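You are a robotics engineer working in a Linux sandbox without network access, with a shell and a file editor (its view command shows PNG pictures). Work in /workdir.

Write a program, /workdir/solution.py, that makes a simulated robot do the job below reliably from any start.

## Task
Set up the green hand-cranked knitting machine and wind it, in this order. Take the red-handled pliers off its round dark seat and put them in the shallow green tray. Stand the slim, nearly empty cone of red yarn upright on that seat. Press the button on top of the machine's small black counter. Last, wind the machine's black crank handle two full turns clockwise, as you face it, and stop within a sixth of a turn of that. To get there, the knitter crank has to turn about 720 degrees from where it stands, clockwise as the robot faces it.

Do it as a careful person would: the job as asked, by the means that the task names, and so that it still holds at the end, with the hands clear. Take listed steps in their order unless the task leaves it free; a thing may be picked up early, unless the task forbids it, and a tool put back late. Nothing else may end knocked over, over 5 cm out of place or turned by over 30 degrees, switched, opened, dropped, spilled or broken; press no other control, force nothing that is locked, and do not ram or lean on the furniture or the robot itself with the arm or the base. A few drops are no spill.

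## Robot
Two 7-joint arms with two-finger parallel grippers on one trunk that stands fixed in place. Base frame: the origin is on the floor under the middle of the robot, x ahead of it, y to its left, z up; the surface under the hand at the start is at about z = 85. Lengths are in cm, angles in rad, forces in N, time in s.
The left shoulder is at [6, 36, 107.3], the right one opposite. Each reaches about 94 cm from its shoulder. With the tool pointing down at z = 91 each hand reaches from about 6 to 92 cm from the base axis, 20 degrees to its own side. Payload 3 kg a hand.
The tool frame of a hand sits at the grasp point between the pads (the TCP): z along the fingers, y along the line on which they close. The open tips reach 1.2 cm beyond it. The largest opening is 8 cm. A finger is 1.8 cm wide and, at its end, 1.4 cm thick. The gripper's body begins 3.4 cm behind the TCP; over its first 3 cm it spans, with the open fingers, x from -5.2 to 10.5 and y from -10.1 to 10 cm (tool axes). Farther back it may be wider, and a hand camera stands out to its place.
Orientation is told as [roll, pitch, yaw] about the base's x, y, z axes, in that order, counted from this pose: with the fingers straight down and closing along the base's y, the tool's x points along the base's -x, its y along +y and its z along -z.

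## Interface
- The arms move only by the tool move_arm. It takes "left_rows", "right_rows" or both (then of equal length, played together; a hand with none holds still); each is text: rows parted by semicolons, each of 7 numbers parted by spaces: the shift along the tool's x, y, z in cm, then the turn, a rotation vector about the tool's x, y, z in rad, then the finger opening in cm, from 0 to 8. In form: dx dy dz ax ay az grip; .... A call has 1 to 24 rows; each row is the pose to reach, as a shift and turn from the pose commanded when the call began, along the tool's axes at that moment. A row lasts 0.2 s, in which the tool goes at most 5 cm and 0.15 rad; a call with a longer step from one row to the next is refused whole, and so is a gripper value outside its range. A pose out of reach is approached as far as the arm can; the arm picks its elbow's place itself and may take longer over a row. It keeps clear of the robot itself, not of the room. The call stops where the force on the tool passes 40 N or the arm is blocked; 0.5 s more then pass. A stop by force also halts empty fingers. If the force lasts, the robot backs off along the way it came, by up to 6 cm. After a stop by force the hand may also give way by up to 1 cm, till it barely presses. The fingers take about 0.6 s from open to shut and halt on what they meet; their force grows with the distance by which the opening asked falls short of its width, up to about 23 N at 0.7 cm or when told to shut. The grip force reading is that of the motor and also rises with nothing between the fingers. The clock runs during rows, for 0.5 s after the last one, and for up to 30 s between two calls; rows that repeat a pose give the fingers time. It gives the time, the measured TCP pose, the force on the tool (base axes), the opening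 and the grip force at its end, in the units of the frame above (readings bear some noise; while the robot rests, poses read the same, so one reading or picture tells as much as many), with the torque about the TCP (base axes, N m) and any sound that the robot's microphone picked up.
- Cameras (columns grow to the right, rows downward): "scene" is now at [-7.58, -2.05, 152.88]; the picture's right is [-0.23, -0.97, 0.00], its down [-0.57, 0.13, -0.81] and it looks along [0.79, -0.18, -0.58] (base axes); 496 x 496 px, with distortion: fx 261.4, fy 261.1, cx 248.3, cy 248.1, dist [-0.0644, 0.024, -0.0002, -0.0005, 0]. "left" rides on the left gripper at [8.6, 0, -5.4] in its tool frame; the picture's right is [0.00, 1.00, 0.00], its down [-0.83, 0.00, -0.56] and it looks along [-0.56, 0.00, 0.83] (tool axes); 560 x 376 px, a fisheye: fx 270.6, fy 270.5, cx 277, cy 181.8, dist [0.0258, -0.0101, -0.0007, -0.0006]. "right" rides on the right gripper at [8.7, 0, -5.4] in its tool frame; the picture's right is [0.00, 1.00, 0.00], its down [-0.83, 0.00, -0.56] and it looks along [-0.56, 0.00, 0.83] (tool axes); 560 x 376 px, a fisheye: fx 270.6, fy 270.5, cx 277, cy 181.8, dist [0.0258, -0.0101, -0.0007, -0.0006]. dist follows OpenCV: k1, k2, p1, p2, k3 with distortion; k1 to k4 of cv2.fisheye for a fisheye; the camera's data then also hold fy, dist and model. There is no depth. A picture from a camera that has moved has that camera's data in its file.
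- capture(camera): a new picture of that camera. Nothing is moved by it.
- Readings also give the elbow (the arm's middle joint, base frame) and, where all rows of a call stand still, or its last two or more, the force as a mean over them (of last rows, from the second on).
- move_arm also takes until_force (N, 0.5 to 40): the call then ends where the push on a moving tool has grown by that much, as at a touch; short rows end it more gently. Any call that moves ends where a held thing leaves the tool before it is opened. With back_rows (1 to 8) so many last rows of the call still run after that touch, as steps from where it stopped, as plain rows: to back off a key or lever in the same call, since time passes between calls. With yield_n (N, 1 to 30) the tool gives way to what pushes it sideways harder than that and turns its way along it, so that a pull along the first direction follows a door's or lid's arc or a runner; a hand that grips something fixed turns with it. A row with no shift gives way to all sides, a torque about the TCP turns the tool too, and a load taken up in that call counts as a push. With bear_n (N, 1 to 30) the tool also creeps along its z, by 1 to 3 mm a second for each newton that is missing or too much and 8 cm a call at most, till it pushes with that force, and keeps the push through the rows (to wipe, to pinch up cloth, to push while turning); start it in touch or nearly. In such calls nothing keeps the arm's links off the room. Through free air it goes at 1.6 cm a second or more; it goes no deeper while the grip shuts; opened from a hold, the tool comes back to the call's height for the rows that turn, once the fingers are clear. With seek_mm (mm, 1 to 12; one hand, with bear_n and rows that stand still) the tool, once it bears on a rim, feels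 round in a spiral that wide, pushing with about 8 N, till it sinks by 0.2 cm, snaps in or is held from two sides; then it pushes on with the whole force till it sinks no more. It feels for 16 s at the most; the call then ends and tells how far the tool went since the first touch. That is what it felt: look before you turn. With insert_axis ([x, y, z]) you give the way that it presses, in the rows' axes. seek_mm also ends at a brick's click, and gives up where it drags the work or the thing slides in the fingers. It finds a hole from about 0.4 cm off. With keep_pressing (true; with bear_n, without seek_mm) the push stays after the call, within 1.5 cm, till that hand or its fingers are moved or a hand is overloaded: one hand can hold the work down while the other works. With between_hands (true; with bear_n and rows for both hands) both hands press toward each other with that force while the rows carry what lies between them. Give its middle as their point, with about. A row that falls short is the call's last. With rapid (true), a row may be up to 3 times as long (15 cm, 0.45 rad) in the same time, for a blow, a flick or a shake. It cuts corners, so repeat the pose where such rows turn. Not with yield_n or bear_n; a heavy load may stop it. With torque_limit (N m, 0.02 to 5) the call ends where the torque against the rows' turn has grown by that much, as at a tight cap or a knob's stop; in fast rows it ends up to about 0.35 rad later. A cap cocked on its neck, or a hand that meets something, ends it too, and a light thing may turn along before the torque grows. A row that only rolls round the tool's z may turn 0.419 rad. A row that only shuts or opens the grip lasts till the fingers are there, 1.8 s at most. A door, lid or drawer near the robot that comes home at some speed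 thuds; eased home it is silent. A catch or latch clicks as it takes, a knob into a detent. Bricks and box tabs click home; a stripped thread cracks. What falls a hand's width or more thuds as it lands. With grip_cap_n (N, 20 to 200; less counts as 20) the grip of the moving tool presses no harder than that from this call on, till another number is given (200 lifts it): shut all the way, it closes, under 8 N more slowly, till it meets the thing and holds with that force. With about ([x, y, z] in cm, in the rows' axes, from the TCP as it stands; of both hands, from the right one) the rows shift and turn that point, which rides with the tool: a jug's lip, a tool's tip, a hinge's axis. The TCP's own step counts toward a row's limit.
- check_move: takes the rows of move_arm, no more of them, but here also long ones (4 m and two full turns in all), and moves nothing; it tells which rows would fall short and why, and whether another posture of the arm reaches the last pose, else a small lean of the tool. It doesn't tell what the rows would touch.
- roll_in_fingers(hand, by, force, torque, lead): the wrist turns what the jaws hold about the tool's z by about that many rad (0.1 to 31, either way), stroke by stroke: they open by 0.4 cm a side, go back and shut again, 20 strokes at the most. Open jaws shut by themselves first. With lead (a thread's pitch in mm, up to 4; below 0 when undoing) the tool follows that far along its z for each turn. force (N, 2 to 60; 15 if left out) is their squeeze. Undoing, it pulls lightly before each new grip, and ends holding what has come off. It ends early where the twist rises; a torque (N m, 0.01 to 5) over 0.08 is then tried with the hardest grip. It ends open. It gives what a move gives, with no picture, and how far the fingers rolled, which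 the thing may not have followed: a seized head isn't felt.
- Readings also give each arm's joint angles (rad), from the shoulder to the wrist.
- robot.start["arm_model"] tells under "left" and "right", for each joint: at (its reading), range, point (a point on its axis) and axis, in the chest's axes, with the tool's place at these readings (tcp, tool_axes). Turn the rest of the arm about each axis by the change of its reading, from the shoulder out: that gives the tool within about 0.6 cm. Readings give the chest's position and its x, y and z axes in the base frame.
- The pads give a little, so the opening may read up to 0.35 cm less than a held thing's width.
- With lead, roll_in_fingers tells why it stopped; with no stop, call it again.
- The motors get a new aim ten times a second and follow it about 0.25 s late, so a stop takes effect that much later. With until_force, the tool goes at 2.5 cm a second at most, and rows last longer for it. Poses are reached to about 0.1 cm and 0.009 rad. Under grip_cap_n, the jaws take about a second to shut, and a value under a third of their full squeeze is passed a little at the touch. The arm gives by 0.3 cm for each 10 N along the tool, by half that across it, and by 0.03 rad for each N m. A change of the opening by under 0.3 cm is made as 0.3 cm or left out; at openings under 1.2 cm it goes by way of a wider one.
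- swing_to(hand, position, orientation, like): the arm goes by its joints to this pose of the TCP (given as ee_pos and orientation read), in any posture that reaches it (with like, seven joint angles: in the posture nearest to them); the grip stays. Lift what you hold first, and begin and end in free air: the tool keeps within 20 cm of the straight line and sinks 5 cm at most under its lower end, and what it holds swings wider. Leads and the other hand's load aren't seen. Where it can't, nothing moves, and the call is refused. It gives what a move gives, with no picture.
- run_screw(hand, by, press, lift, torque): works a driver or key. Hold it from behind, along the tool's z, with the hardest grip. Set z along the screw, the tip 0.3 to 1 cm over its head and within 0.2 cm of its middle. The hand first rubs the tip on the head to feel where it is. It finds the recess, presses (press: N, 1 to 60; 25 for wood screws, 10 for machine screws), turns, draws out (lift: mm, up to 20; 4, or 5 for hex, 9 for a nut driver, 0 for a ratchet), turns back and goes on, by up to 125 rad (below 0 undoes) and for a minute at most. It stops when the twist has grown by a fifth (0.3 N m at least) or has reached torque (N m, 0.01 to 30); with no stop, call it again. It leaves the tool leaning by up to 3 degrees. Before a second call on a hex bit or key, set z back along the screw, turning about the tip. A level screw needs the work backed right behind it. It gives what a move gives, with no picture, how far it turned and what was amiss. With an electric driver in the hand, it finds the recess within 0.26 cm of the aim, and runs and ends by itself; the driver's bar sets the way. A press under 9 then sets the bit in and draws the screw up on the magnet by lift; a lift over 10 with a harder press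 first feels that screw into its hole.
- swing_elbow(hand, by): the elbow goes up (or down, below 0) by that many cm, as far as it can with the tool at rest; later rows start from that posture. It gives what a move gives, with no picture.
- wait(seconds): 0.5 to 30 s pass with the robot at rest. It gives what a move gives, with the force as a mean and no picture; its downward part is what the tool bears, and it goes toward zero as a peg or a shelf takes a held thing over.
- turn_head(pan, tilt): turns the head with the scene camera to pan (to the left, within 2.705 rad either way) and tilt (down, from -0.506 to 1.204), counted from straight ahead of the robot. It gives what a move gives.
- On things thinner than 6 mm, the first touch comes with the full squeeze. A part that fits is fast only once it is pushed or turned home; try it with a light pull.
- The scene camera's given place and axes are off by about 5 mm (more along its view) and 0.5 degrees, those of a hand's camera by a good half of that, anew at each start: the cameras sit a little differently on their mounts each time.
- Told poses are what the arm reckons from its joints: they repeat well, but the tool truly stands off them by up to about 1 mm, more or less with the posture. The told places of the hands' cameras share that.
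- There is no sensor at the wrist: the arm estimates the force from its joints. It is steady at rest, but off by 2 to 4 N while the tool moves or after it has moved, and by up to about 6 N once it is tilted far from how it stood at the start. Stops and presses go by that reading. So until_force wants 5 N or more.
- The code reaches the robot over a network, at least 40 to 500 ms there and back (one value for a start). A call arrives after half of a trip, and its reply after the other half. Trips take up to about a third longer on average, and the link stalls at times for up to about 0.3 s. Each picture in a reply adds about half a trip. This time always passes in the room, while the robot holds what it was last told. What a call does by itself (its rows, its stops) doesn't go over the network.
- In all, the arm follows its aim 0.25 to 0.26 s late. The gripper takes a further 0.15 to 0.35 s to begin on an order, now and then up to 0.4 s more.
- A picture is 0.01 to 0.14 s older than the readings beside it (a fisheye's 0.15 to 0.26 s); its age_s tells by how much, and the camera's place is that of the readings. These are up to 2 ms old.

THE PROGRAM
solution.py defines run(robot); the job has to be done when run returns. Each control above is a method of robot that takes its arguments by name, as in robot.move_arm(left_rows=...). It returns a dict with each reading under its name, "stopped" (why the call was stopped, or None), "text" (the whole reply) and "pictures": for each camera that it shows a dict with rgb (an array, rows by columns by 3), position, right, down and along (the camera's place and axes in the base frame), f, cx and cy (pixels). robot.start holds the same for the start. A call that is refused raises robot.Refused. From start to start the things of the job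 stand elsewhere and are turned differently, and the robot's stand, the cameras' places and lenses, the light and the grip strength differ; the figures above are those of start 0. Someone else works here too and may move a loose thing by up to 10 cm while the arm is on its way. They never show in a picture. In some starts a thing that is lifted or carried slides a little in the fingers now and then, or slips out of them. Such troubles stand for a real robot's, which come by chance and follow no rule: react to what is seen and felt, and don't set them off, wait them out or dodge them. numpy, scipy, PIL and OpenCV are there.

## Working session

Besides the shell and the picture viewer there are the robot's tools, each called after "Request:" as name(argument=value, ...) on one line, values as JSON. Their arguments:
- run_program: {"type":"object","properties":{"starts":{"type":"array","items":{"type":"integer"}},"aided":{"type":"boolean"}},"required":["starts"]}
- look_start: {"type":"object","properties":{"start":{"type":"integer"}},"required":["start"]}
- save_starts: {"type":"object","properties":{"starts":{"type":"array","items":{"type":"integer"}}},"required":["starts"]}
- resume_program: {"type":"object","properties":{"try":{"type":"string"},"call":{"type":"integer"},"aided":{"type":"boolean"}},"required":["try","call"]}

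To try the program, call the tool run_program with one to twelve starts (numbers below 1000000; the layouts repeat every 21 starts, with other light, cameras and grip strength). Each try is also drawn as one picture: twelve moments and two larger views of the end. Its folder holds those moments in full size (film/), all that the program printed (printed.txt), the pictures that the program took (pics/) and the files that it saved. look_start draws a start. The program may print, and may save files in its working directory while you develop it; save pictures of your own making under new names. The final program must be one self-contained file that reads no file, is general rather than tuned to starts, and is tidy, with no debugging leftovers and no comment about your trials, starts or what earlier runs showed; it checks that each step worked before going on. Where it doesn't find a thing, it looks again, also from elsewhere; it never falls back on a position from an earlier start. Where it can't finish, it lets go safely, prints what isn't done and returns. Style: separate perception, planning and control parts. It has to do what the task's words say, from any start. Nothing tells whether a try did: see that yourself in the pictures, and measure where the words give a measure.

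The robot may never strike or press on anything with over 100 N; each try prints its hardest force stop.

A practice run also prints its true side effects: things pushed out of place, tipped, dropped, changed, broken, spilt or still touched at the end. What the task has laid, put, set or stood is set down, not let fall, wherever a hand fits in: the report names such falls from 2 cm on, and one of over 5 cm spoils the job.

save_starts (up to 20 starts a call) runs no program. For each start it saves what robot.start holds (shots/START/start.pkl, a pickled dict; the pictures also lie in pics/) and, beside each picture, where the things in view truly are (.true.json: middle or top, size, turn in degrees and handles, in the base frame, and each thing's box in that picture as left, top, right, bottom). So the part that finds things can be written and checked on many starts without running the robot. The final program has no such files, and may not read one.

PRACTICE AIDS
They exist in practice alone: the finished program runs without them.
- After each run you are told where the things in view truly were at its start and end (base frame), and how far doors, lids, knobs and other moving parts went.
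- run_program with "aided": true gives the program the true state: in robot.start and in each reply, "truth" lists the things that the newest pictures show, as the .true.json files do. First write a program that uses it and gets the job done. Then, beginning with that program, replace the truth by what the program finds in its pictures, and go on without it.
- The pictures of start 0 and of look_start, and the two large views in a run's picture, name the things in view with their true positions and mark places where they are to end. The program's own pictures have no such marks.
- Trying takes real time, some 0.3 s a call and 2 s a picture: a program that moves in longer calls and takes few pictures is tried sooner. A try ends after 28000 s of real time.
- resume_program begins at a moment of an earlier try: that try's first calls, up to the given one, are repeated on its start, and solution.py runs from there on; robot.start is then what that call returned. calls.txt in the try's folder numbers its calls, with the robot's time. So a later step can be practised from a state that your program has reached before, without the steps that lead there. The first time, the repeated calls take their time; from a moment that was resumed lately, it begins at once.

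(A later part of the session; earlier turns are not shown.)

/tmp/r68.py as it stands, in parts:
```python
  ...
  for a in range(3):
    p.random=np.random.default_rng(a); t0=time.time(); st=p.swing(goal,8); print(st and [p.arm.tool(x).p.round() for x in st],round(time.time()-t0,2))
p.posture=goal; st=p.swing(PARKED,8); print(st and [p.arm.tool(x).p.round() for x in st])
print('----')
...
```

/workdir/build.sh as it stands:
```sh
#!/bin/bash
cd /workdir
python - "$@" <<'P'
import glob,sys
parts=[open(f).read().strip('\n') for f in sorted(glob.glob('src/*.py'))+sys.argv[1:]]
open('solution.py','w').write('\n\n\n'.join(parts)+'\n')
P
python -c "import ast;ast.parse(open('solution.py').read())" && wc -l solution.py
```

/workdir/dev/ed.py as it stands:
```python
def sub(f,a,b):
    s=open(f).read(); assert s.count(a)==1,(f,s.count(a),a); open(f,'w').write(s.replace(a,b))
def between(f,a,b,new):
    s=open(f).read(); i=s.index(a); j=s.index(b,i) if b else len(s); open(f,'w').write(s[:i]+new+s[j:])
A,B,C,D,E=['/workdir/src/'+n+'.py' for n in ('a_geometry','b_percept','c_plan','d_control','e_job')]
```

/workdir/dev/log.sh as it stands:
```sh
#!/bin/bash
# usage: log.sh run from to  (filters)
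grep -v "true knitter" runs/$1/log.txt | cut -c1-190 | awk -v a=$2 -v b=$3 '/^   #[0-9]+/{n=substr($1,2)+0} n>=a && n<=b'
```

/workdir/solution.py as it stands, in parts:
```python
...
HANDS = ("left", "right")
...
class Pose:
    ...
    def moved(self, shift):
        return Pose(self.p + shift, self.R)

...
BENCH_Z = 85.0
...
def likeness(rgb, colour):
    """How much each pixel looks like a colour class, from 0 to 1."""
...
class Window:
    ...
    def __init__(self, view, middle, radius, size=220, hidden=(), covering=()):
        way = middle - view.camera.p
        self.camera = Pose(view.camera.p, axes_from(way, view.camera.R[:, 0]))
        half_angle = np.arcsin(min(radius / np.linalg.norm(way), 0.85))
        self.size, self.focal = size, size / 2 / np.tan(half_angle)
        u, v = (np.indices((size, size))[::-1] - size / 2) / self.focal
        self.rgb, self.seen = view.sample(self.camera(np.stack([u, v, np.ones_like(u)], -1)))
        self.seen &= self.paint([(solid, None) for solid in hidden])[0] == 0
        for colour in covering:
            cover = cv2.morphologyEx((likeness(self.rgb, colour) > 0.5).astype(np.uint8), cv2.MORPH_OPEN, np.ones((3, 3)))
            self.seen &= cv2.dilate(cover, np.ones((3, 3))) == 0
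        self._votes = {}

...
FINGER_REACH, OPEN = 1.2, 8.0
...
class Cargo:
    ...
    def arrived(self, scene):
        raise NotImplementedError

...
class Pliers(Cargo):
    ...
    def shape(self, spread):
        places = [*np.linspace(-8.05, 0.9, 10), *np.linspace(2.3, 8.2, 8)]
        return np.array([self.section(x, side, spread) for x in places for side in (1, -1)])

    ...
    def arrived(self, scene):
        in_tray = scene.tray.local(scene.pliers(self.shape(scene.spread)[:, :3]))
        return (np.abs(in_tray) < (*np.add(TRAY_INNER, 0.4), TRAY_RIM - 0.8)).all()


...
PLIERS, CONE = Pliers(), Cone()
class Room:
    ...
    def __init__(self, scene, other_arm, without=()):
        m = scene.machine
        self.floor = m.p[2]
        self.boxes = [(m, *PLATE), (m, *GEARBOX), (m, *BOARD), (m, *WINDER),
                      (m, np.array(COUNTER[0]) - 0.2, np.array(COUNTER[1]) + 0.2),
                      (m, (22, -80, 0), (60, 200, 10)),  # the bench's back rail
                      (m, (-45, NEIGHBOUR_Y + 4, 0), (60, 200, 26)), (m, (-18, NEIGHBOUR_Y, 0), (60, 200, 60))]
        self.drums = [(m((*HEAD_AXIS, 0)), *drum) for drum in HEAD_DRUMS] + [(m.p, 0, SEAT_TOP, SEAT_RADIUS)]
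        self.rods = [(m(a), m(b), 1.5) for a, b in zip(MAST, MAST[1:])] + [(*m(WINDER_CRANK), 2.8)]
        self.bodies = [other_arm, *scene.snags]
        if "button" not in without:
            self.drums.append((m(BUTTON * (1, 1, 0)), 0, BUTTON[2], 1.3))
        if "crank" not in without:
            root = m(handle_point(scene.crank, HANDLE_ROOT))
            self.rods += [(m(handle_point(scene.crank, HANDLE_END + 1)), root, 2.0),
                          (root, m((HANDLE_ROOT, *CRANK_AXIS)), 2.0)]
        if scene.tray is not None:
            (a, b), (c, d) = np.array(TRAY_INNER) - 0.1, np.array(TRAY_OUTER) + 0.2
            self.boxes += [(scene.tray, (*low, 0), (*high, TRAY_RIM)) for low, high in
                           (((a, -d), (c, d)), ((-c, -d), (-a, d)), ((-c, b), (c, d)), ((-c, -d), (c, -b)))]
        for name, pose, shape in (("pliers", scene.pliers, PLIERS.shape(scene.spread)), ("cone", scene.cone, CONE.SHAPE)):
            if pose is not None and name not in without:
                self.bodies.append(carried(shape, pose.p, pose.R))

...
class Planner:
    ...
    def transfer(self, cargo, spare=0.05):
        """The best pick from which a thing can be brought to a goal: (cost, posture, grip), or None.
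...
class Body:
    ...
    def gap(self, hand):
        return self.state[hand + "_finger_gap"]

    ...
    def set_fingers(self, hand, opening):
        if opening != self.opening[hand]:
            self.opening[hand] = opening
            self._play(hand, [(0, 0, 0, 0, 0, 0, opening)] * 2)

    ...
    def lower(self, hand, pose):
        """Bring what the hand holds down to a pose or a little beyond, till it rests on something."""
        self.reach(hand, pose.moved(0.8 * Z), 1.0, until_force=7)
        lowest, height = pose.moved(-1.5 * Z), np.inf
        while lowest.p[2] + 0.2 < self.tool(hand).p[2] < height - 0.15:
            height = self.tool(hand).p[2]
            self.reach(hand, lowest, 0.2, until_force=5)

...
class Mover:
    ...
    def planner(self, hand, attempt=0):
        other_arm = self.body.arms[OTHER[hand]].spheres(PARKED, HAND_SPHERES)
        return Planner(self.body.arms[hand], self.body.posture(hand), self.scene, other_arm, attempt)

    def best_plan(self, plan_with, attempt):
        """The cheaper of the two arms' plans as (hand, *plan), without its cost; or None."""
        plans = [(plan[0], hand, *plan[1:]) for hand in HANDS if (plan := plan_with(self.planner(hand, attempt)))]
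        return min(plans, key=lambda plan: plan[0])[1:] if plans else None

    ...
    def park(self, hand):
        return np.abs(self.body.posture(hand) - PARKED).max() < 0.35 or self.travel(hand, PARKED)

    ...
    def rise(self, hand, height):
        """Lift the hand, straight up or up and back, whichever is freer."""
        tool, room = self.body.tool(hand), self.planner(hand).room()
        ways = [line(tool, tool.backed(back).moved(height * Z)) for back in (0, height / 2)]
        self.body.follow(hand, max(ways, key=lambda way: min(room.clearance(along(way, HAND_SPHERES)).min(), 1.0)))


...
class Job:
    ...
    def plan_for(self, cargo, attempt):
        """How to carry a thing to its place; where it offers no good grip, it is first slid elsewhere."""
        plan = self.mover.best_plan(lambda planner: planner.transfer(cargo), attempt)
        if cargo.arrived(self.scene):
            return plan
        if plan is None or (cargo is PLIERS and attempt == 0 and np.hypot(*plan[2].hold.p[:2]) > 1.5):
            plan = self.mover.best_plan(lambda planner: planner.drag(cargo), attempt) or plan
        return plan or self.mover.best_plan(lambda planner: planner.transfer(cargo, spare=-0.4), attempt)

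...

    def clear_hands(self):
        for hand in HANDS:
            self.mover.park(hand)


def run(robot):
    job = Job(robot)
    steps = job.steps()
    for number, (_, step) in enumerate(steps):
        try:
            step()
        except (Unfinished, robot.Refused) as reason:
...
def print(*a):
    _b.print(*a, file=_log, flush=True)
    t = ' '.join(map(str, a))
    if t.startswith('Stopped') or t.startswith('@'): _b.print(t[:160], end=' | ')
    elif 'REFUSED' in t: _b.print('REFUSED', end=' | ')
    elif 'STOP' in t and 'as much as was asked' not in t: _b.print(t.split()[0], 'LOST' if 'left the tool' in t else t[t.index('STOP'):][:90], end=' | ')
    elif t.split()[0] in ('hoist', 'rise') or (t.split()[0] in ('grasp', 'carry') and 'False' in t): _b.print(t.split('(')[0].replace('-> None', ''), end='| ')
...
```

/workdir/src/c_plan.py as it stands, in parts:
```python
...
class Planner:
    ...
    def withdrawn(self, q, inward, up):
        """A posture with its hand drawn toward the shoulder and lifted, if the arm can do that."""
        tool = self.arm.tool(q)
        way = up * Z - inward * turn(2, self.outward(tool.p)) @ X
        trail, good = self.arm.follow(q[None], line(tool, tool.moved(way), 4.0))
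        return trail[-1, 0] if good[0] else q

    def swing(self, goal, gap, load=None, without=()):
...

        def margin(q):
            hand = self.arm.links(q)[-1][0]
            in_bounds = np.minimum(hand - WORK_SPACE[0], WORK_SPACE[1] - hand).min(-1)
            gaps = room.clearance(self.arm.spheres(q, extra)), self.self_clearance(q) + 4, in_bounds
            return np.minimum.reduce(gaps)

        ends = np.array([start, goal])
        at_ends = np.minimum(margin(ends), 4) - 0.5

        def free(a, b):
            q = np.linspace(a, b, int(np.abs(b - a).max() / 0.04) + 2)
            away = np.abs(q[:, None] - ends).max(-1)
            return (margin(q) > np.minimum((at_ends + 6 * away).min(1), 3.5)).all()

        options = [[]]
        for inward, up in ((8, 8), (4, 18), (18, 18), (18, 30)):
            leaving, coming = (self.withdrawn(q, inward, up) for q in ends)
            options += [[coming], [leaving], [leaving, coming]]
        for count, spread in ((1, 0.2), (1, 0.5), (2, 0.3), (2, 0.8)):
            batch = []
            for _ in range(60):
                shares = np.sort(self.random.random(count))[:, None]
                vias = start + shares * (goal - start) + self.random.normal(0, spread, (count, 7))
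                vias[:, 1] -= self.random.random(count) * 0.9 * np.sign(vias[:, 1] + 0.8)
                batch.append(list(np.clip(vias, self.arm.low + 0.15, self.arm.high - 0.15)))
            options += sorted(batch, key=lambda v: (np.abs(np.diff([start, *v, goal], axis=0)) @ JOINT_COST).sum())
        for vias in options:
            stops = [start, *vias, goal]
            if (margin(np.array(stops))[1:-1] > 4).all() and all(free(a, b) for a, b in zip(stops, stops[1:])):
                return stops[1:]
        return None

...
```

```bash
cd /workdir; python - <<'P'
exec(open('dev/ed.py').read())
sub(C,'''        for inward, up in ((8, 8), (4, 18), (18, 18), (18, 30)):
            leaving, coming = (self.withdrawn(q, inward, up) for q in ends)
            options += [[coming], [leaving], [leaving, coming]]
''','''        for inward, up in ((8, 10), (18, 18)):
            near = [self.withdrawn(q, inward, up) for q in ends]
            far = [self.withdrawn(q, 8, 14) for q in near]
            options += [near[1:], near[:1], near, [far[1], near[1]], [near[0], far[0]]]
''')
sub(C,'''        at_ends = np.minimum(margin(ends), 4) - 0.5
''','''        wanted = 3.5 - 2 * self.variety
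        at_ends = np.minimum(margin(ends) - 0.7, wanted)
''')
sub(C,"(at_ends + 6 * away).min(1), 3.5)","(at_ends + 6 * away).min(1), wanted)")
sub(C,"[1:-1] > 4).all()","[1:-1] > wanted).all()")
sub(C,'''        options = [[]]
        for inward''','''        if free(start, goal):
            return [goal]
        options = []
        for inward''')
P
sed -i 's/p.random=np.random.default_rng(a);/p.random=np.random.default_rng(a); p.variety=0.3*a;/; s/^p.posture=goal; st/p.variety=0; p.posture=goal; st/' /tmp/r68.py; python /tmp/r68.py | grep -v '^[0-9]' | sed '/----/,$d'; sed -n '/def withdrawn/,/def viewpoints/p' src/c_plan.py
```

```text
left None
right (np.float64(6.7737144067221315), array([ 0.91,  1.28, -1.41,  0.94,  1.41,  1.49, -0.95]), array([0.35, 0.  , 0.7 ]))
planned [ 0.9   1.43 -1.33  0.94  1.48  1.34 -0.96] 2.4058175489634586 True
actual [ 0.83  1.35 -1.14  0.88  1.29  1.27 -0.93] 1.7051623203141908 0.37760999265761086 True
[array([ 57., -16., 132.]), array([ 64., -13., 118.]), array([ 81.,  -7., 100.])] 0.09
[array([ 57., -16., 132.]), array([ 64., -13., 118.]), array([ 81.,  -7., 100.])] 0.09
[array([ 57., -16., 132.]), array([ 64., -13., 118.]), array([ 81.,  -7., 100.])] 0.09
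[array([ 22.,  26., 141.]), array([ 81.,  -7., 101.])] 0.57
[array([ 57., -16., 133.]), array([ 64., -13., 119.]), array([ 81.,  -7., 101.])] 0.09
[array([ 57., -16., 133.]), array([ 64., -13., 119.]), array([ 81.,  -7., 101.])] 0.09
[array([ 48.,  20., 118.]), array([ 32., -28., 127.]), array([ 34., -53., 127.])]
    def withdrawn(self, q, inward, up):
        """A posture with its hand drawn toward the shoulder and lifted, if the arm can do that."""
        tool = self.arm.tool(q)
        way = up * Z - inward * turn(2, self.outward(tool.p)) @ X
        trail, good = self.arm.follow(q[None], line(tool, tool.moved(way), 4.0))
        return trail[-1, 0] if good[0] else q

    def swing(self, goal, gap, load=None, without=()):
        """Postures that lead to a goal by straight joint moves through free air, or None."""
        room, start = self.room(*without), self.posture
        extra = np.vstack([HAND_SPHERES, finger_spheres(gap)] + ([] if load is None else [load]))

        def margin(q):
            hand = self.arm.links(q)[-1][0]
            in_bounds = np.minimum(hand - WORK_SPACE[0], WORK_SPACE[1] - hand).min(-1)
            gaps = room.clearance(self.arm.spheres(q, extra)), self.self_clearance(q) + 4, in_bounds
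            return np.minimum.reduce(gaps)

        ends = np.array([start, goal])
        wanted = 3.5 - 2 * self.variety
        at_ends = np.minimum(margin(ends) - 0.7, wanted)

        def free(a, b):
            q = np.linspace(a, b, int(np.abs(b - a).max() / 0.04) + 2)
            away = np.abs(q[:, None] - ends).max(-1)
            return (margin(q) > np.minimum((at_ends + 6 * away).min(1), wanted)).all()

        if free(start, goal):
            return [goal]
        options = []
        for inward, up in ((8, 10), (18, 18)):
            near = [self.withdrawn(q, inward, up) for q in ends]
            far = [self.withdrawn(q, 8, 14) for q in near]
            options += [near[1:], near[:1], near, [far[1], near[1]], [near[0], far[0]]]
        for count, spread in ((1, 0.2), (1, 0.5), (2, 0.3), (2, 0.8)):
            batch = []
            for _ in range(60):
                shares = np.sort(self.random.random(count))[:, None]
                vias = start + shares * (goal - start) + self.random.normal(0, spread, (count, 7))
                vias[:, 1] -= self.random.random(count) * 0.9 * np.sign(vias[:, 1] + 0.8)
                batch.append(list(np.clip(vias, self.arm.low + 0.15, self.arm.high - 0.15)))
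            options += sorted(batch, key=lambda v: (np.abs(np.diff([start, *v, goal], axis=0)) @ JOINT_COST).sum())
        for vias in options:
            stops = [start, *vias, goal]
            if (margin(np.array(stops))[1:-1] > wanted).all() and all(free(a, b) for a, b in zip(stops, stops[1:])):
                return stops[1:]
        return None

    def viewpoints(self, target, distance):
```

```bash
cd /workdir; dev/log.sh 019_start9 56 112 | grep -v swing_to | cut -c1-150
```

```text
   #56 move_arm r n=7 t=93.1 p=[37.34, 25.8, 93.55] o=[-0.003, -0.093, 0.827] F=[0.3, -1.6, 1.8] gap=0.0/27.3 STOP stopped in row 5 (right hand): the 
   #57 move_arm r n=7 t=96.3 p=[36.26, 31.69, 93.58] o=[-0.005, -0.091, 0.827] F=[-1.1, 0.5, 1.2] gap=0.0/27.9
   #58 move_arm r n=6 t=98.2 p=[35.85, 31.29, 105.61] o=[-0.005, -0.091, 0.827] F=[0.0, 2.1, 1.7] gap=0.0/27.7
   #59 move_arm r n=2 t=99.8 p=[35.88, 31.31, 105.51] o=[-0.005, -0.091, 0.827] F=[0.6, 2.1, 1.2] gap=7.96/0.0
let_go right pliers  -> None (0.0s)
   #60 capture right
      true pliers [37.7, 28.3, 86.6] 58.0 24
      true passed sample tray [35.8, 31.0, 86.7] 49.0 0
spot pliers False [37.6  29.12 86.2 ] rpy [ 0.  0. 59.] spread 0.00
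   #64 capture left
spot tray True [36.03 31.   85.  ] rpy [ 0.  0. 49.] 
search tray -> None (0.3s)
   #66 capture left
spot pliers True [37.42 28.69 86.21] rpy [28.  3. 59.] spread 0.06
search pliers -> None (0.7s)
@drop 0 n66 at [-1. -3.  2.] tilt 24 spr 0.06
best_plan  1 -> ('right', array([ 1.09,  0.56,  0.07,  1.46, -0.04,  1.18,  0.13]), ['grip [-2.94  2.19  0.  ] op 2.7 w 1.4']) (1.0s)
   #70 move_arm r n=1 t=118.7 p=[34.34, 27.46, 99.38] o=[-0.003, 0.052, 1.037] F=[-0.3, 0.7, -0.1] gap=7.96/0.0
   #71 capture right
spot pliers True [37.61 29.41 86.21] rpy [28.  3. 59.] spread 0.08
   #72 move_arm r n=5 t=120.4 p=[34.57, 28.06, 91.41] o=[0.002, 0.06, 1.028] F=[-0.5, 1.3, 1.2] gap=7.96/0.1
   #73 capture right
spot pliers True [37.56 29.32 86.21] rpy [28.  3. 60.] spread 0.10
   #74 move_arm r n=2 t=122.3 p=[34.52, 28.07, 91.36] o=[0.002, 0.06, 1.028] F=[-0.5, 1.8, 0.5] gap=2.68/0.0
   #75 move_arm r n=11 t=125.1 p=[34.44, 27.87, 87.4] o=[-0.005, 0.057, 1.035] F=[1.6, 1.1, 0.3] gap=2.68/0.1
   #76 move_arm r n=5 t=127.0 p=[34.41, 27.83, 87.36] o=[-0.002, 0.054, 1.037] F=[-1.0, 1.5, 0.3] gap=1.41/14.5
   #77 move_arm r n=2 t=128.2 p=[34.41, 27.78, 87.39] o=[0.002, 0.054, 1.037] F=[-1.0, 0.8, 1.0] gap=1.36/36.1
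grasp right pliers  -> True (0.1s)
   #78 move_arm r n=4 t=129.7 p=[34.4, 27.78, 93.34] o=[0.002, 0.054, 1.037] F=[0.0, 0.1, -1.8] gap=1.36/35.7
   #79 move_arm r n=4 t=131.1 p=[32.82, 29.72, 93.26] o=[-0.007, 0.004, 1.323] F=[-1.4, 0.3, -2.7] gap=1.36/36.1
   #80 capture right
      true pliers [37.5, 32.1, 91.9] 107.0 23
      true passed sample tray [39.7, 30.4, 86.7] 68.0 0
tray_unmoved  -> False (0.0s)
land_pliers right  -> False (0.0s)
   #81 move_arm r n=4 t=132.6 p=[32.89, 29.64, 102.05] o=[-0.005, 0.002, 1.33] F=[-0.1, 1.3, -2.0] gap=1.36/36.1
rise right 8.739999999999995 -> None (0.0s)
   #82 capture right
      true pliers [37.5, 32.1, 100.7] 107.0 23
spot tray True [39.64 30.91 85.  ] rpy [ 0.  0. 68.] 
   #83 move_arm r n=6 t=134.6 p=[32.89, 29.65, 93.29] o=[-0.005, 0.0, 1.33] F=[-0.9, 1.8, -2.7] gap=1.36/36.1
   #84 move_arm r n=8 t=136.8 p=[36.99, 28.5, 93.27] o=[0.003, -0.004, 1.657] F=[-0.9, 0.2, -1.0] gap=1.36/36.4
   #85 capture right
      true pliers [40.6, 32.3, 91.9] 126.0 24
tray_unmoved  -> True (0.0s)
   #86 move_arm r n=6 t=140.0 p=[37.04, 28.55, 88.2] o=[-0.003, 0.0, 1.672] F=[-0.6, 1.3, -2.4] gap=1.25/36.5 STOP stopped in row 6 (right hand): the 
   #87 move_arm r n=15 t=141.3 p=[37.1, 28.61, 88.01] o=[-0.004, 0.002, 1.665] F=[1.1, -0.1, -1.1] gap=1.25/36.0 STOP stopped in row 3 (right hand): t
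   #88 move_arm r n=14 t=142.5 p=[37.11, 28.57, 87.99] o=[-0.004, 0.002, 1.665] F=[-0.3, 1.1, -2.7] gap=1.25/35.9 STOP stopped in row 3 (right hand): 
land_pliers right  -> True (0.0s)
carry right pliers  -> True (0.3s)
   #89 move_arm r n=2 t=143.9 p=[37.11, 28.57, 88.0] o=[-0.004, 0.002, 1.665] F=[-0.6, 1.2, -1.1] gap=2.64/0.0
   #90 move_arm r n=6 t=145.7 p=[37.09, 28.56, 99.97] o=[-0.004, 0.002, 1.665] F=[0.7, 2.1, -0.7] gap=2.64/0.0
   #91 move_arm r n=2 t=147.5 p=[37.07, 28.56, 99.97] o=[-0.002, 0.002, 1.665] F=[0.8, 2.1, -0.9] gap=8.01/0.1
let_go right pliers  -> None (0.0s)
   #92 capture right
      true pliers [39.9, 31.6, 89.1] 114.0 26
      true passed sample tray [39.9, 30.0, 86.7] 66.0 0
spot pliers False [38.89 33.91 86.2 ] rpy [  0.   0. 109.] spread 0.29
   #97 capture left
spot tray True [40.25 30.11 85.  ] rpy [ 0.  0. 67.] 
search tray -> None (0.3s)
   #99 capture left
spot pliers True [38.97 31.43 88.67] rpy [-17.  -9. 109.] spread 0.21
search pliers -> None (1.0s)
best_plan  2 -> ('right', array([ 0.47,  0.75,  0.81,  1.44, -0.46,  1.06, -0.59]), ['grip [-2.  0.  0.] op 8.0 w 5.2']) (1.0s)
   #104 move_arm r n=1 t=167.3 p=[39.95, 28.91, 99.55] o=[-0.003, -0.159, 1.901] F=[-0.1, 0.9, 1.6] gap=8.01/0.0
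   #105 capture right
spot pliers True [38.47 31.98 88.67] rpy [-17.  -9. 109.] spread 0.20
   #106 move_arm r n=5 t=169.8 p=[39.14, 30.11, 91.64] o=[0.005, -0.162, 1.899] F=[-0.8, 2.1, 0.5] gap=8.01/0.1
   #107 capture right
spot pliers True [38.57 32.08 88.67] rpy [-17.  -9. 109.] spread 0.24
   #108 move_arm r n=13 t=173.2 p=[39.07, 30.42, 87.64] o=[0.002, -0.154, 1.901] F=[-1.0, 0.5, -0.5] gap=8.01/0.2
   #109 move_arm r n=10 t=175.9 p=[39.06, 30.41, 87.61] o=[0.002, -0.154, 1.901] F=[-0.1, 0.2, -0.4] gap=4.8/0.1
   #110 move_arm r n=2 t=177.8 p=[39.05, 30.39, 87.69] o=[0.003, -0.151, 1.899] F=[0.1, -0.7, 0.5] gap=2.99/34.0
grasp right pliers  -> True (0.1s)
   #111 move_arm r n=2 t=179.2 p=[39.13, 30.38, 87.59] o=[0.002, -0.159, 1.899] F=[0.0, 0.7, -1.8] gap=6.71/0.2
   #112 move_arm r n=6 t=181.1 p=[39.43, 29.57, 99.55] o=[0.002, -0.159, 1.899] F=[-0.3, -0.3, 0.2] gap=6.71/0.0
```

```bash
cd /workdir; python - <<'P'
exec(open('dev/ed.py').read())
sub(E,'''        """How to carry a thing to its place; where it offers no good grip, it is first slid elsewhere."""
        plan = self.mover.best_plan(lambda planner: planner.transfer(cargo), attempt)
        if cargo.arrived(self.scene):
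            return plan
        if plan is None or (cargo is PLIERS and attempt == 0 and np.hypot(*plan[2].hold.p[:2]) > 1.5):
''','''        """How to carry a thing to its place; where it offers no steady grip, it is first slid elsewhere."""
        plan = self.mover.best_plan(lambda planner: planner.transfer(cargo), attempt)
        steady = plan is not None and not plan[2].sag
        if cargo.arrived(self.scene):
            return plan if steady else None
        if plan is None or (attempt == 0 and not steady):
''')
sub(E,'''    def clear_hands(self):
        for hand in HANDS:
            self.mover.park(hand)
''','''    def clear_hands(self):
        """Set down whatever a hand still holds, and park both arms."""
        body = self.body
        for hand in HANDS:
            if body.opening[hand] == 0 and body.gap(hand) > self.EMPTY:
                tool = body.tool(hand)
                body.lower(hand, tool.moved((BENCH_Z + 2 - tool.p[2]) * Z))
                body.set_fingers(hand, OPEN)
                self.mover.rise(hand, 12)
            self.mover.park(hand)
''')
P
./build.sh; awk 'length>120{print FILENAME": "FNR": "length}' src/*.py; python -m pyflakes solution.py 2>&1 | head; python - <<'P'
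import ast,re,collections
s=open('/workdir/solution.py').read(); t=ast.parse(s)
words=collections.Counter(re.findall(r'[A-Za-z_]\w*',s))
names=[n.name for n in ast.walk(t) if isinstance(n,(ast.FunctionDef,ast.ClassDef))]+[n.id for n in ast.walk(t) if isinstance(n,ast.Name) and isinstance(n.ctx,ast.Store)]+[a.arg for n in ast.walk(t) if isinstance(n,ast.arguments) for a in n.args]
print(sorted({n for n in names if words[n]<2}))
for c in ("enamel","tray","yarn","red","grip","steel","seat","grey","black"): print(c,s.count(f'"{c}"'),end='; ')
P
```

```text
2025 solution.py
src/b_percept.py: 128: 122
src/c_plan.py: 379: 122
python3.13: No module named pyflakes
['Y', '__call__', '__mul__', 'run']
enamel 4; tray 10; yarn 4; red 5; grip 2; steel 2; seat 2; grey 2; black 7; 
```

```bash
cd /workdir; python - <<'P'
exec(open('dev/ed.py').read())
sub(B,'''            cover = cv2.morphologyEx((likeness(self.rgb, colour) > 0.5).astype(np.uint8), cv2.MORPH_OPEN, np.ones((3, 3)))
''','''            cover = (likeness(self.rgb, colour) > 0.5).astype(np.uint8)
            cover = cv2.morphologyEx(cover, cv2.MORPH_OPEN, np.ones((3, 3)))
''')
sub(C,'''        for name, pose, shape in (("pliers", scene.pliers, PLIERS.shape(scene.spread)), ("cone", scene.cone, CONE.SHAPE)):
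            if pose is not None and name not in without:
''','''        for name, shape in (("pliers", PLIERS.shape(scene.spread)), ("cone", CONE.SHAPE)):
            if (pose := getattr(scene, name)) and name not in without:
''')
P
./build.sh; awk 'length>120' solution.py | wc -l; grep -n "truth\|open(\|development" solution.py; cp solution.py old/solution_021.py
```

```text
2026 solution.py
0
```

Request:
run_program(starts=[105,106,107,108,109,110,111,112,113,114,115])

```text
start 105: the program ran to its end; ended at 222 s after 132 calls; force stops 0; side effects: none; picture: runs/021_start105/film.png
truly, at the start (base frame, cm): pliers middle [85.5, 1.6, 87.9], turned 19.0 degrees; passed sample tray top [56.7, 8.8, 85.4], turned 82.0 degrees; nearly empty cone middle [49.8, -40.9, 93.7], turned 80.0 degrees; knitter supply seat top [86.0, 0.0, 87.1], turned -90.0 degrees; knitter zero button middle [74.0, -13.5, 91.6], slid to -0.0 (shut 0.0, open 0.4); knitter crank middle [67.8, -27.0, 99.0], turned to 0.0 degrees (shut 0.0, open 360.0); knitter cam ring middle [87.0, -27.2, 110.3], turned to 0.0 degrees (shut 0.0, open 360.0); wax ring middle [44.0, -29.5, 85.8], turned 90.0 degrees; passed sample tray middle [56.7, 8.8, 86.7], turned 82.0 degrees
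truly, at the end (base frame, cm): pliers middle [57.9, 8.6, 86.2], turned 56.0 degrees; passed sample tray top [56.7, 8.8, 85.4], turned 82.0 degrees; nearly empty cone middle [85.7, -0.3, 95.8], turned 94.0 degrees; knitter supply seat top [86.0, 0.0, 87.1], turned -90.0 degrees; knitter zero button middle [74.0, -13.5, 91.6], slid to -0.0 (shut 0.0, open 0.4); knitter crank middle [67.8, -27.0, 99.0], turned to 719.9 degrees (shut 0.0, open 360.0)
truly, parts that move: knitter zero button slides from 0 (shut) to 4 (open) mm: -0 at the start, -0 to 4 on the way, -0 at the end; knitter crank turns from 0 (shut) to 360 (open) degrees: 0 at the start, 0 to 719.9 on the way, 719.9 at the end; knitter cam ring turns from 0 (shut) to 360 (open) degrees: 0 at the start, 0 to 0 on the way, 0 at the end; hand winder platter turns from 0 (shut) to 360 (open) degrees: 0 at the start, 0 to 0 on the way, 0 at the end; hand winder crank turns from 0 (shut) to 360 (open) degrees: 0 at the start, 0 to 0 on the way, 0 at the end; guides drawer slides from 0 (shut) to 360 (open) mm: 0 at the start, 0 to 0 on the way, 0 at the end

start 106: the program ran to its end; ended at 242 s after 139 calls; force stops 0; side effects: none; picture: runs/021_start106/film.png
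truly, at the start (base frame, cm): pliers middle [92.3, 9.8, 87.9], turned -138.0 degrees; passed sample tray top [71.8, 32.0, 85.4], turned -88.0 degrees; nearly empty cone middle [58.5, -5.0, 93.7], turned -87.0 degrees; knitter supply seat top [91.0, 10.0, 87.1], turned -90.0 degrees; knitter zero button middle [79.0, -3.5, 91.6], slid to -0.0 (shut 0.0, open 0.4); knitter crank middle [72.8, -17.0, 99.0], turned to 0.0 degrees (shut 0.0, open 360.0); passed sample tray middle [71.8, 32.0, 86.7], turned -88.0 degrees; knitter cam ring middle [92.0, -17.2, 110.3], turned to 0.0 degrees (shut 0.0, open 360.0); wax ring middle [49.0, 3.2, 85.8], turned 90.0 degrees
truly, at the end (base frame, cm): pliers middle [70.9, 32.4, 86.2], turned -88.0 degrees; passed sample tray top [71.8, 32.0, 85.4], turned -88.0 degrees; nearly empty cone middle [91.3, 10.0, 95.8], turned -28.0 degrees; knitter supply seat top [91.0, 10.0, 87.1], turned -90.0 degrees; knitter zero button middle [79.0, -3.5, 91.6], slid to -0.0 (shut 0.0, open 0.4); knitter crank middle [72.8, -17.3, 99.0], turned to 716.8 degrees (shut 0.0, open 360.0)
truly, parts that move: knitter zero button slides from 0 (shut) to 4 (open) mm: -0 at the start, -0 to 4 on the way, -0 at the end; knitter crank turns from 0 (shut) to 360 (open) degrees: 0 at the start, 0 to 716.8 on the way, 716.8 at the end; knitter cam ring turns from 0 (shut) to 360 (open) degrees: 0 at the start, 0 to 0 on the way, 0 at the end; guides drawer slides from 0 (shut) to 360 (open) mm: 0 at the start, 0 to 0 on the way, 0 at the end; hand winder platter turns from 0 (shut) to 360 (open) degrees: 0 at the start, 0 to 0 on the way, 0 at the end; hand winder crank turns from 0 (shut) to 360 (open) degrees: 0 at the start, 0 to 0 on the way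, 0 at the end

start 107: the program ran to its end; ended at 228 s after 132 calls; force stops 0; side effects: none; picture: runs/021_start107/film.png
truly, at the start (base frame, cm): pliers middle [84.8, 24.2, 87.9], turned 117.0 degrees; passed sample tray top [49.2, 65.3, 85.4], turned -10.0 degrees; nearly empty cone middle [60.4, 23.7, 93.7], turned -39.0 degrees; knitter supply seat top [86.0, 25.0, 87.1], turned -90.0 degrees; knitter zero button middle [74.0, 11.5, 91.6], slid to -0.0 (shut 0.0, open 0.4); knitter crank middle [67.8, -2.0, 99.0], turned to 0.0 degrees (shut 0.0, open 360.0); knitter cam ring middle [87.0, -2.2, 110.3], turned to 0.0 degrees (shut 0.0, open 360.0); wax ring middle [44.0, 22.8, 85.8], turned 90.0 degrees; passed sample tray middle [49.2, 65.3, 86.7], turned -10.0 degrees
truly, at the end (base frame, cm): pliers middle [48.3, 65.3, 86.2], turned -163.0 degrees; passed sample tray top [49.2, 65.2, 85.4], turned -10.0 degrees; nearly empty cone middle [86.1, 24.9, 95.8], turned -10.0 degrees; knitter supply seat top [86.0, 25.0, 87.1], turned -90.0 degrees; knitter zero button middle [74.0, 11.5, 91.6], slid to -0.0 (shut 0.0, open 0.4); knitter crank middle [67.8, -2.0, 99.0], turned to 719.6 degrees (shut 0.0, open 360.0)
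truly, parts that move: knitter zero button slides from 0 (shut) to 4 (open) mm: -0 at the start, -0 to 4 on the way, -0 at the end; knitter crank turns from 0 (shut) to 360 (open) degrees: 0 at the start, 0 to 719.6 on the way, 719.6 at the end; knitter cam ring turns from 0 (shut) to 360 (open) degrees: 0 at the start, 0 to 0 on the way, 0 at the end; guides drawer slides from 0 (shut) to 360 (open) mm: 0 at the start, 0 to 0 on the way, 0 at the end; hand winder crank turns from 0 (shut) to 360 (open) degrees: 0 at the start, 0 to 0 on the way, 0 at the end; hand winder platter turns from 0 (shut) to 360 (open) degrees: 0 at the start, 0 to 0 on the way, 0 at the end

start 108: the program ran to its end; ended at 277 s after 146 calls; force stops 0; side effects: none; picture: runs/021_start108/film.png
truly, at the start (base frame, cm): pliers middle [96.8, 25.1, 87.9], turned 90.0 degrees; passed sample tray top [73.0, 48.8, 85.4], turned -179.0 degrees; nearly empty cone middle [63.8, 3.4, 93.7], turned 28.0 degrees; knitter supply seat top [96.0, 25.0, 87.1], turned -90.0 degrees; knitter zero button middle [84.0, 11.5, 91.6], slid to -0.0 (shut 0.0, open 0.4); knitter crank middle [77.8, -2.0, 99.0], turned to 0.0 degrees (shut 0.0, open 360.0); knitter cam ring middle [97.0, -2.1, 110.3], turned to 0.0 degrees (shut 0.0, open 360.0); passed sample tray middle [73.0, 48.8, 86.7], turned -179.0 degrees; wax ring middle [54.0, 3.5, 85.8], turned 90.0 degrees
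truly, at the end (base frame, cm): pliers middle [72.7, 49.5, 86.2], turned -178.0 degrees; passed sample tray top [73.0, 48.9, 85.4], turned -179.0 degrees; nearly empty cone middle [96.1, 25.0, 95.8], turned 58.0 degrees; knitter supply seat top [96.0, 25.0, 87.1], turned -90.0 degrees; knitter zero button middle [84.0, 11.5, 91.6], slid to -0.0 (shut 0.0, open 0.4); knitter crank middle [77.8, -1.9, 99.0], turned to 720.3 degrees (shut 0.0, open 360.0)
truly, parts that move: knitter zero button slides from 0 (shut) to 4 (open) mm: -0 at the start, -0 to 4 on the way, -0 at the end; knitter crank turns from 0 (shut) to 360 (open) degrees: 0 at the start, 0 to 720.3 on the way, 720.3 at the end; knitter cam ring turns from 0 (shut) to 360 (open) degrees: 0 at the start, 0 to 0 on the way, 0 at the end; guides drawer slides from 0 (shut) to 360 (open) mm: 0 at the start, 0 to 0 on the way, 0 at the end; hand winder crank turns from 0 (shut) to 360 (open) degrees: 0 at the start, 0 to 0 on the way, 0 at the end; hand winder platter turns from 0 (shut) to 360 (open) degrees: 0 at the start, 0 to 0 on the way, 0 at the end

start 109: the program ran to its end; ended at 240 s after 149 calls; force stops 0; side effects: none; picture: runs/021_start109/film.png
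truly, at the start (base frame, cm): pliers middle [77.7, -13.9, 87.9], turned 76.0 degrees; passed sample tray top [34.5, -7.5, 85.4], turned 52.0 degrees; nearly empty cone middle [34.4, -47.6, 93.7], turned 149.0 degrees; knitter supply seat top [76.0, -15.0, 87.1], turned -90.0 degrees; knitter zero button middle [64.0, -28.5, 91.6], slid to -0.0 (shut 0.0, open 0.4); knitter crank middle [57.8, -42.0, 99.0], turned to 0.0 degrees (shut 0.0, open 360.0); knitter cam ring middle [77.0, -42.2, 110.3], turned to 0.0 degrees (shut 0.0, open 360.0); wax ring middle [34.0, -36.3, 85.8], turned 90.0 degrees; passed sample tray middle [34.5, -7.5, 86.7], turned 52.0 degrees
truly, at the end (base frame, cm): pliers middle [34.7, -7.3, 86.2], turned 79.0 degrees; passed sample tray top [34.5, -7.5, 85.4], turned 52.0 degrees; nearly empty cone middle [76.0, -15.3, 95.8], turned -153.0 degrees; knitter supply seat top [76.0, -15.0, 87.1], turned -90.0 degrees; knitter zero button middle [64.0, -28.5, 91.6], slid to -0.0 (shut 0.0, open 0.4); knitter crank middle [57.8, -42.1, 99.0], turned to 718.8 degrees (shut 0.0, open 360.0); hand winder platter middle [63.0, 35.5, 98.7], turned to 0.0 degrees (shut 0.0, open 360.0); wax ring middle [34.0, -36.3, 85.8], turned 90.0 degrees; hand winder crank middle [51.7, 35.5, 90.2], turned to 0.0 degrees (shut 0.0, open 360.0)
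truly, parts that move: knitter zero button slides from 0 (shut) to 4 (open) mm: -0 at the start, -0 to 4 on the way, -0 at the end; knitter crank turns from 0 (shut) to 360 (open) degrees: 0 at the start, 0 to 718.8 on the way, 718.8 at the end; knitter cam ring turns from 0 (shut) to 360 (open) degrees: 0 at the start, 0 to 0 on the way, 0 at the end; hand winder platter turns from 0 (shut) to 360 (open) degrees: 0 at the start, 0 to 0 on the way, 0 at the end; hand winder crank turns from 0 (shut) to 360 (open) degrees: 0 at the start, 0 to 0 on the way, 0 at the end; guides drawer slides from 0 (shut) to 360 (open) mm: 0 at the start, 0 to 0 on the way, 0 at the end

start 110: the program ran to its end; ended at 322 s after 210 calls; force stops 0; side effects: pliers on the floor; passed tray was pushed out of place; picture: runs/021_start110/film.png
truly, at the start (base frame, cm): pliers middle [81.7, -5.3, 87.9], turned -127.0 degrees; passed sample tray top [43.6, 32.7, 85.4], turned 122.0 degrees; nearly empty cone middle [60.4, -5.2, 93.7], turned 12.0 degrees; knitter supply seat top [81.0, -5.0, 87.1], turned -90.0 degrees; knitter zero button middle [69.0, -18.5, 91.6], slid to -0.0 (shut 0.0, open 0.4); knitter crank middle [62.8, -32.0, 99.0], turned to 0.0 degrees (shut 0.0, open 360.0); knitter cam ring middle [82.0, -32.1, 110.3], turned to 0.0 degrees (shut 0.0, open 360.0); passed sample tray middle [43.6, 32.7, 86.7], turned 122.0 degrees; hand winder platter middle [68.0, 45.5, 98.7], turned to 0.0 degrees (shut 0.0, open 360.0); hand winder crank middle [56.7, 45.5, 90.2], turned to 0.0 degrees (shut 0.0, open 360.0); wax ring middle [39.0, -5.1, 85.8], turned 90.0 degrees
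truly, at the end (base frame, cm): nearly empty cone middle [60.4, -5.2, 93.7], turned 12.0 degrees; knitter supply seat top [81.0, -5.0, 87.1], turned -90.0 degrees; knitter zero button middle [69.0, -18.5, 91.6], slid to -0.0 (shut 0.0, open 0.4); knitter crank middle [62.8, -32.0, 99.0], turned to 0.0 degrees (shut 0.0, open 360.0); hand winder crank middle [56.7, 45.5, 90.2], turned to 0.0 degrees (shut 0.0, open 360.0)
truly, parts that move: knitter zero button slides from 0 (shut) to 4 (open) mm: -0 at the start, -0 to -0 on the way, -0 at the end; knitter crank turns from 0 (shut) to 360 (open) degrees: 0 at the start, 0 to 0 on the way, 0 at the end; knitter cam ring turns from 0 (shut) to 360 (open) degrees: 0 at the start, 0 to 0 on the way, 0 at the end; hand winder platter turns from 0 (shut) to 360 (open) degrees: 0 at the start, 0 to 0 on the way, 0 at the end; hand winder crank turns from 0 (shut) to 360 (open) degrees: 0 at the start, 0 to 0 on the way, 0 at the end; guides drawer slides from 0 (shut) to 360 (open) mm: 0 at the start, 0 to 0 on the way, 0 at the end
Stopped: the tray cannot be found. Not done: put the pliers in the tray; stand the cone on the seat; press the counter's button; wind the crank two turns; check that everything is still in place.

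start 111: the program ran to its end; ended at 256 s after 151 calls; force stops 0; side effects: none; picture: runs/021_start111/film.png
truly, at the start (base frame, cm): pliers middle [79.7, -1.1, 87.9], turned 106.0 degrees; passed sample tray top [46.3, 16.1, 85.4], turned 88.0 degrees; nearly empty cone middle [60.8, -6.8, 93.7], turned 95.0 degrees; knitter supply seat top [81.0, 0.0, 87.1], turned -90.0 degrees; knitter zero button middle [69.0, -13.5, 91.6], slid to -0.0 (shut 0.0, open 0.4); knitter crank middle [62.8, -27.0, 99.0], turned to 0.0 degrees (shut 0.0, open 360.0); knitter cam ring middle [82.0, -27.1, 110.3], turned to 0.0 degrees (shut 0.0, open 360.0); hand winder platter middle [68.0, 50.5, 98.7], turned to 0.0 degrees (shut 0.0, open 360.0); passed sample tray middle [46.3, 16.1, 86.7], turned 88.0 degrees; wax ring middle [39.0, -24.8, 85.8], turned 90.0 degrees; hand winder crank middle [56.7, 50.5, 90.2], turned to 0.0 degrees (shut 0.0, open 360.0)
truly, at the end (base frame, cm): pliers middle [46.8, 17.1, 86.2], turned 116.0 degrees; passed sample tray top [46.3, 16.0, 85.4], turned 88.0 degrees; nearly empty cone middle [80.9, 0.1, 95.8], turned 114.0 degrees; knitter supply seat top [81.0, 0.0, 87.1], turned -90.0 degrees; knitter zero button middle [69.0, -13.5, 91.6], slid to -0.0 (shut 0.0, open 0.4); knitter crank middle [62.8, -26.9, 99.0], turned to 720.8 degrees (shut 0.0, open 360.0); hand winder crank middle [56.7, 50.5, 90.2], turned to 0.0 degrees (shut 0.0, open 360.0); hand winder platter middle [68.0, 50.5, 98.7], turned to 0.0 degrees (shut 0.0, open 360.0)
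truly, parts that move: knitter zero button slides from 0 (shut) to 4 (open) mm: -0 at the start, -0 to 4 on the way, -0 at the end; knitter crank turns from 0 (shut) to 360 (open) degrees: 0 at the start, 0 to 720.8 on the way, 720.8 at the end; knitter cam ring turns from 0 (shut) to 360 (open) degrees: 0 at the start, 0 to 0 on the way, 0 at the end; hand winder platter turns from 0 (shut) to 360 (open) degrees: 0 at the start, 0 to 0 on the way, 0 at the end; hand winder crank turns from 0 (shut) to 360 (open) degrees: 0 at the start, 0 to 0 on the way, 0 at the end; guides drawer slides from 0 (shut) to 360 (open) mm: 0 at the start, 0 to 0 on the way, 0 at the end

start 112: the program ran to its end; ended at 238 s after 131 calls; force stops 0; side effects: none; picture: runs/021_start112/film.png
truly, at the start (base frame, cm): pliers middle [80.8, -20.7, 87.9], turned -93.0 degrees; passed sample tray top [45.4, 1.8, 85.4], turned 103.0 degrees; nearly empty cone middle [56.2, -32.5, 93.7], turned -92.0 degrees; knitter supply seat top [81.0, -20.0, 87.1], turned -90.0 degrees; knitter zero button middle [69.0, -33.5, 91.6], slid to -0.0 (shut 0.0, open 0.4); knitter crank middle [62.8, -47.0, 99.0], turned to 0.0 degrees (shut 0.0, open 360.0); passed sample tray middle [45.4, 1.8, 86.7], turned 103.0 degrees; wax ring middle [39.0, -33.7, 85.8], turned 90.0 degrees; knitter cam ring middle [82.0, -47.1, 110.3], turned to 0.0 degrees (shut 0.0, open 360.0)
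truly, at the end (base frame, cm): pliers middle [45.8, 1.1, 86.2], turned -50.0 degrees; passed sample tray top [45.4, 1.8, 85.4], turned 103.0 degrees; nearly empty cone middle [82.2, -20.0, 95.8], turned -62.0 degrees; knitter supply seat top [81.0, -20.0, 87.1], turned -90.0 degrees; knitter zero button middle [69.0, -33.5, 91.6], slid to -0.0 (shut 0.0, open 0.4); knitter crank middle [62.8, -47.3, 99.0], turned to 716.5 degrees (shut 0.0, open 360.0); yarn cone middle [44.0, 72.0, 93.7], turned -99.0 degrees
truly, parts that move: knitter zero button slides from 0 (shut) to 4 (open) mm: -0 at the start, -0 to 4 on the way, -0 at the end; knitter crank turns from 0 (shut) to 360 (open) degrees: 0 at the start, 0 to 716.5 on the way, 716.5 at the end; knitter cam ring turns from 0 (shut) to 360 (open) degrees: 0 at the start, 0 to 0 on the way, 0 at the end; hand winder platter turns from 0 (shut) to 360 (open) degrees: 0 at the start, 0 to 0 on the way, 0 at the end; hand winder crank turns from 0 (shut) to 360 (open) degrees: 0 at the start, 0 to 0 on the way, 0 at the end; guides drawer slides from 0 (shut) to 360 (open) mm: 0 at the start, 0 to 0 on the way, 0 at the end

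start 113: the program ran to its end; ended at 270 s after 125 calls; force stops 0; side effects: none; picture: runs/021_start113/film.png
truly, at the start (base frame, cm): pliers middle [78.7, -20.3, 87.9], turned -79.0 degrees; passed sample tray top [43.7, 0.2, 85.4], turned -52.0 degrees; nearly empty cone middle [50.3, -23.1, 93.7], turned -64.0 degrees; knitter supply seat top [81.0, -20.0, 87.1], turned -90.0 degrees; knitter zero button middle [69.0, -33.5, 91.6], slid to -0.0 (shut 0.0, open 0.4); knitter crank middle [62.8, -47.0, 99.0], turned to 0.0 degrees (shut 0.0, open 360.0); knitter cam ring middle [82.0, -47.1, 110.3], turned to 0.0 degrees (shut 0.0, open 360.0); wax ring middle [39.0, -32.8, 85.8], turned 90.0 degrees; passed sample tray middle [43.7, 0.2, 86.7], turned -52.0 degrees
truly, at the end (base frame, cm): pliers middle [43.9, -0.1, 86.2], turned -26.0 degrees; passed sample tray top [43.7, 0.2, 85.4], turned -52.0 degrees; nearly empty cone middle [81.4, -20.1, 95.8], turned -35.0 degrees; knitter supply seat top [81.0, -20.0, 87.1], turned -90.0 degrees; knitter zero button middle [69.0, -33.5, 91.6], slid to -0.0 (shut 0.0, open 0.4); knitter crank middle [62.8, -47.0, 99.0], turned to 720.2 degrees (shut 0.0, open 360.0); yarn cone middle [44.0, 72.0, 93.7], turned -99.0 degrees
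truly, parts that move: knitter zero button slides from 0 (shut) to 4 (open) mm: -0 at the start, -0 to 4 on the way, -0 at the end; knitter crank turns from 0 (shut) to 360 (open) degrees: 0 at the start, 0 to 720.2 on the way, 720.2 at the end; knitter cam ring turns from 0 (shut) to 360 (open) degrees: 0 at the start, 0 to 0 on the way, 0 at the end; hand winder platter turns from 0 (shut) to 360 (open) degrees: 0 at the start, 0 to 0 on the way, 0 at the end; hand winder crank turns from 0 (shut) to 360 (open) degrees: 0 at the start, 0 to 0 on the way, 0 at the end; guides drawer slides from 0 (shut) to 360 (open) mm: 0 at the start, 0 to 0 on the way, 0 at the end

start 114: the program ran to its end; ended at 213 s after 121 calls; force stops 0; side effects: none; picture: runs/021_start114/film.png
truly, at the start (base frame, cm): pliers middle [78.1, 5.1, 87.9], turned -109.0 degrees; passed sample tray top [35.9, 31.2, 85.4], turned 49.0 degrees; nearly empty cone middle [38.1, 4.9, 93.7], turned 20.0 degrees; knitter supply seat top [76.0, 5.0, 87.1], turned -90.0 degrees; knitter zero button middle [64.0, -8.5, 91.6], slid to -0.0 (shut 0.0, open 0.4); knitter crank middle [57.8, -22.0, 99.0], turned to 0.0 degrees (shut 0.0, open 360.0); knitter cam ring middle [77.0, -22.1, 110.3], turned to 0.0 degrees (shut 0.0, open 360.0); hand winder platter middle [63.0, 55.5, 98.7], turned to 0.0 degrees (shut 0.0, open 360.0); wax ring middle [46.3, -12.0, 85.8], turned 90.0 degrees; passed sample tray middle [35.9, 31.2, 86.7], turned 49.0 degrees; hand winder crank middle [51.7, 55.5, 90.2], turned to 0.0 degrees (shut 0.0, open 360.0)
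truly, at the end (base frame, cm): pliers middle [35.7, 31.1, 86.2], turned -103.0 degrees; passed sample tray top [35.9, 31.2, 85.4], turned 49.0 degrees; nearly empty cone middle [76.5, 4.7, 95.8], turned 50.0 degrees; knitter supply seat top [76.0, 5.0, 87.1], turned -90.0 degrees; knitter zero button middle [64.0, -8.5, 91.6], slid to -0.0 (shut 0.0, open 0.4); knitter crank middle [57.8, -22.2, 99.0], turned to 717.6 degrees (shut 0.0, open 360.0); hand winder platter middle [63.0, 55.5, 98.7], turned to 0.0 degrees (shut 0.0, open 360.0); hand winder crank middle [51.7, 55.5, 90.2], turned to 0.0 degrees (shut 0.0, open 360.0)
truly, parts that move: knitter zero button slides from 0 (shut) to 4 (open) mm: -0 at the start, -0 to 4 on the way, -0 at the end; knitter crank turns from 0 (shut) to 360 (open) degrees: 0 at the start, 0 to 717.6 on the way, 717.6 at the end; knitter cam ring turns from 0 (shut) to 360 (open) degrees: 0 at the start, 0 to 0 on the way, 0 at the end; hand winder platter turns from 0 (shut) to 360 (open) degrees: 0 at the start, 0 to 0 on the way, 0 at the end; hand winder crank turns from 0 (shut) to 360 (open) degrees: 0 at the start, 0 to 0 on the way, 0 at the end; guides drawer slides from 0 (shut) to 360 (open) mm: 0 at the start, 0 to 0 on the way, 0 at the end

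start 115: the program ran to its end; ended at 360 s after 183 calls; force stops 0; side effects: none; picture: runs/021_start115/film.png
truly, at the start (base frame, cm): pliers middle [81.8, 5.1, 87.9], turned 90.0 degrees; passed sample tray top [40.5, 21.8, 85.4], turned -104.0 degrees; nearly empty cone middle [49.0, -10.8, 93.7], turned -28.0 degrees; knitter supply seat top [81.0, 5.0, 87.1], turned -90.0 degrees; knitter zero button middle [69.0, -8.5, 91.6], slid to -0.0 (shut 0.0, open 0.4); knitter crank middle [62.8, -22.0, 99.0], turned to 0.0 degrees (shut 0.0, open 360.0); knitter cam ring middle [82.0, -22.2, 110.3], turned to 0.0 degrees (shut 0.0, open 360.0); passed sample tray middle [40.5, 21.8, 86.7], turned -104.0 degrees
truly, at the end (base frame, cm): pliers middle [41.4, 21.4, 86.2], turned 47.0 degrees; passed sample tray top [40.6, 21.8, 85.4], turned -104.0 degrees; nearly empty cone middle [81.1, 5.0, 95.8], turned 32.0 degrees; knitter supply seat top [81.0, 5.0, 87.1], turned -90.0 degrees; knitter zero button middle [69.0, -8.5, 91.6], slid to -0.0 (shut 0.0, open 0.4); knitter crank middle [62.8, -22.0, 99.0], turned to 720.0 degrees (shut 0.0, open 360.0); hand winder crank middle [56.7, 55.5, 90.2], turned to 0.0 degrees (shut 0.0, open 360.0); hand winder platter middle [68.0, 55.5, 98.7], turned to 0.0 degrees (shut 0.0, open 360.0)
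truly, parts that move: knitter zero button slides from 0 (shut) to 4 (open) mm: -0 at the start, -0 to 4 on the way, -0 at the end; knitter crank turns from 0 (shut) to 360 (open) degrees: 0 at the start, 0 to 720 on the way, 720 at the end; knitter cam ring turns from 0 (shut) to 360 (open) degrees: 0 at the start, 0 to 0 on the way, 0 at the end; hand winder crank turns from 0 (shut) to 360 (open) degrees: 0 at the start, 0 to 0 on the way, 0 at the end; hand winder platter turns from 0 (shut) to 360 (open) degrees: 0 at the start, 0 to 0 on the way, 0 at the end; guides drawer slides from 0 (shut) to 360 (open) mm: 0 at the start, 0 to 0 on the way, 0 at the end
```

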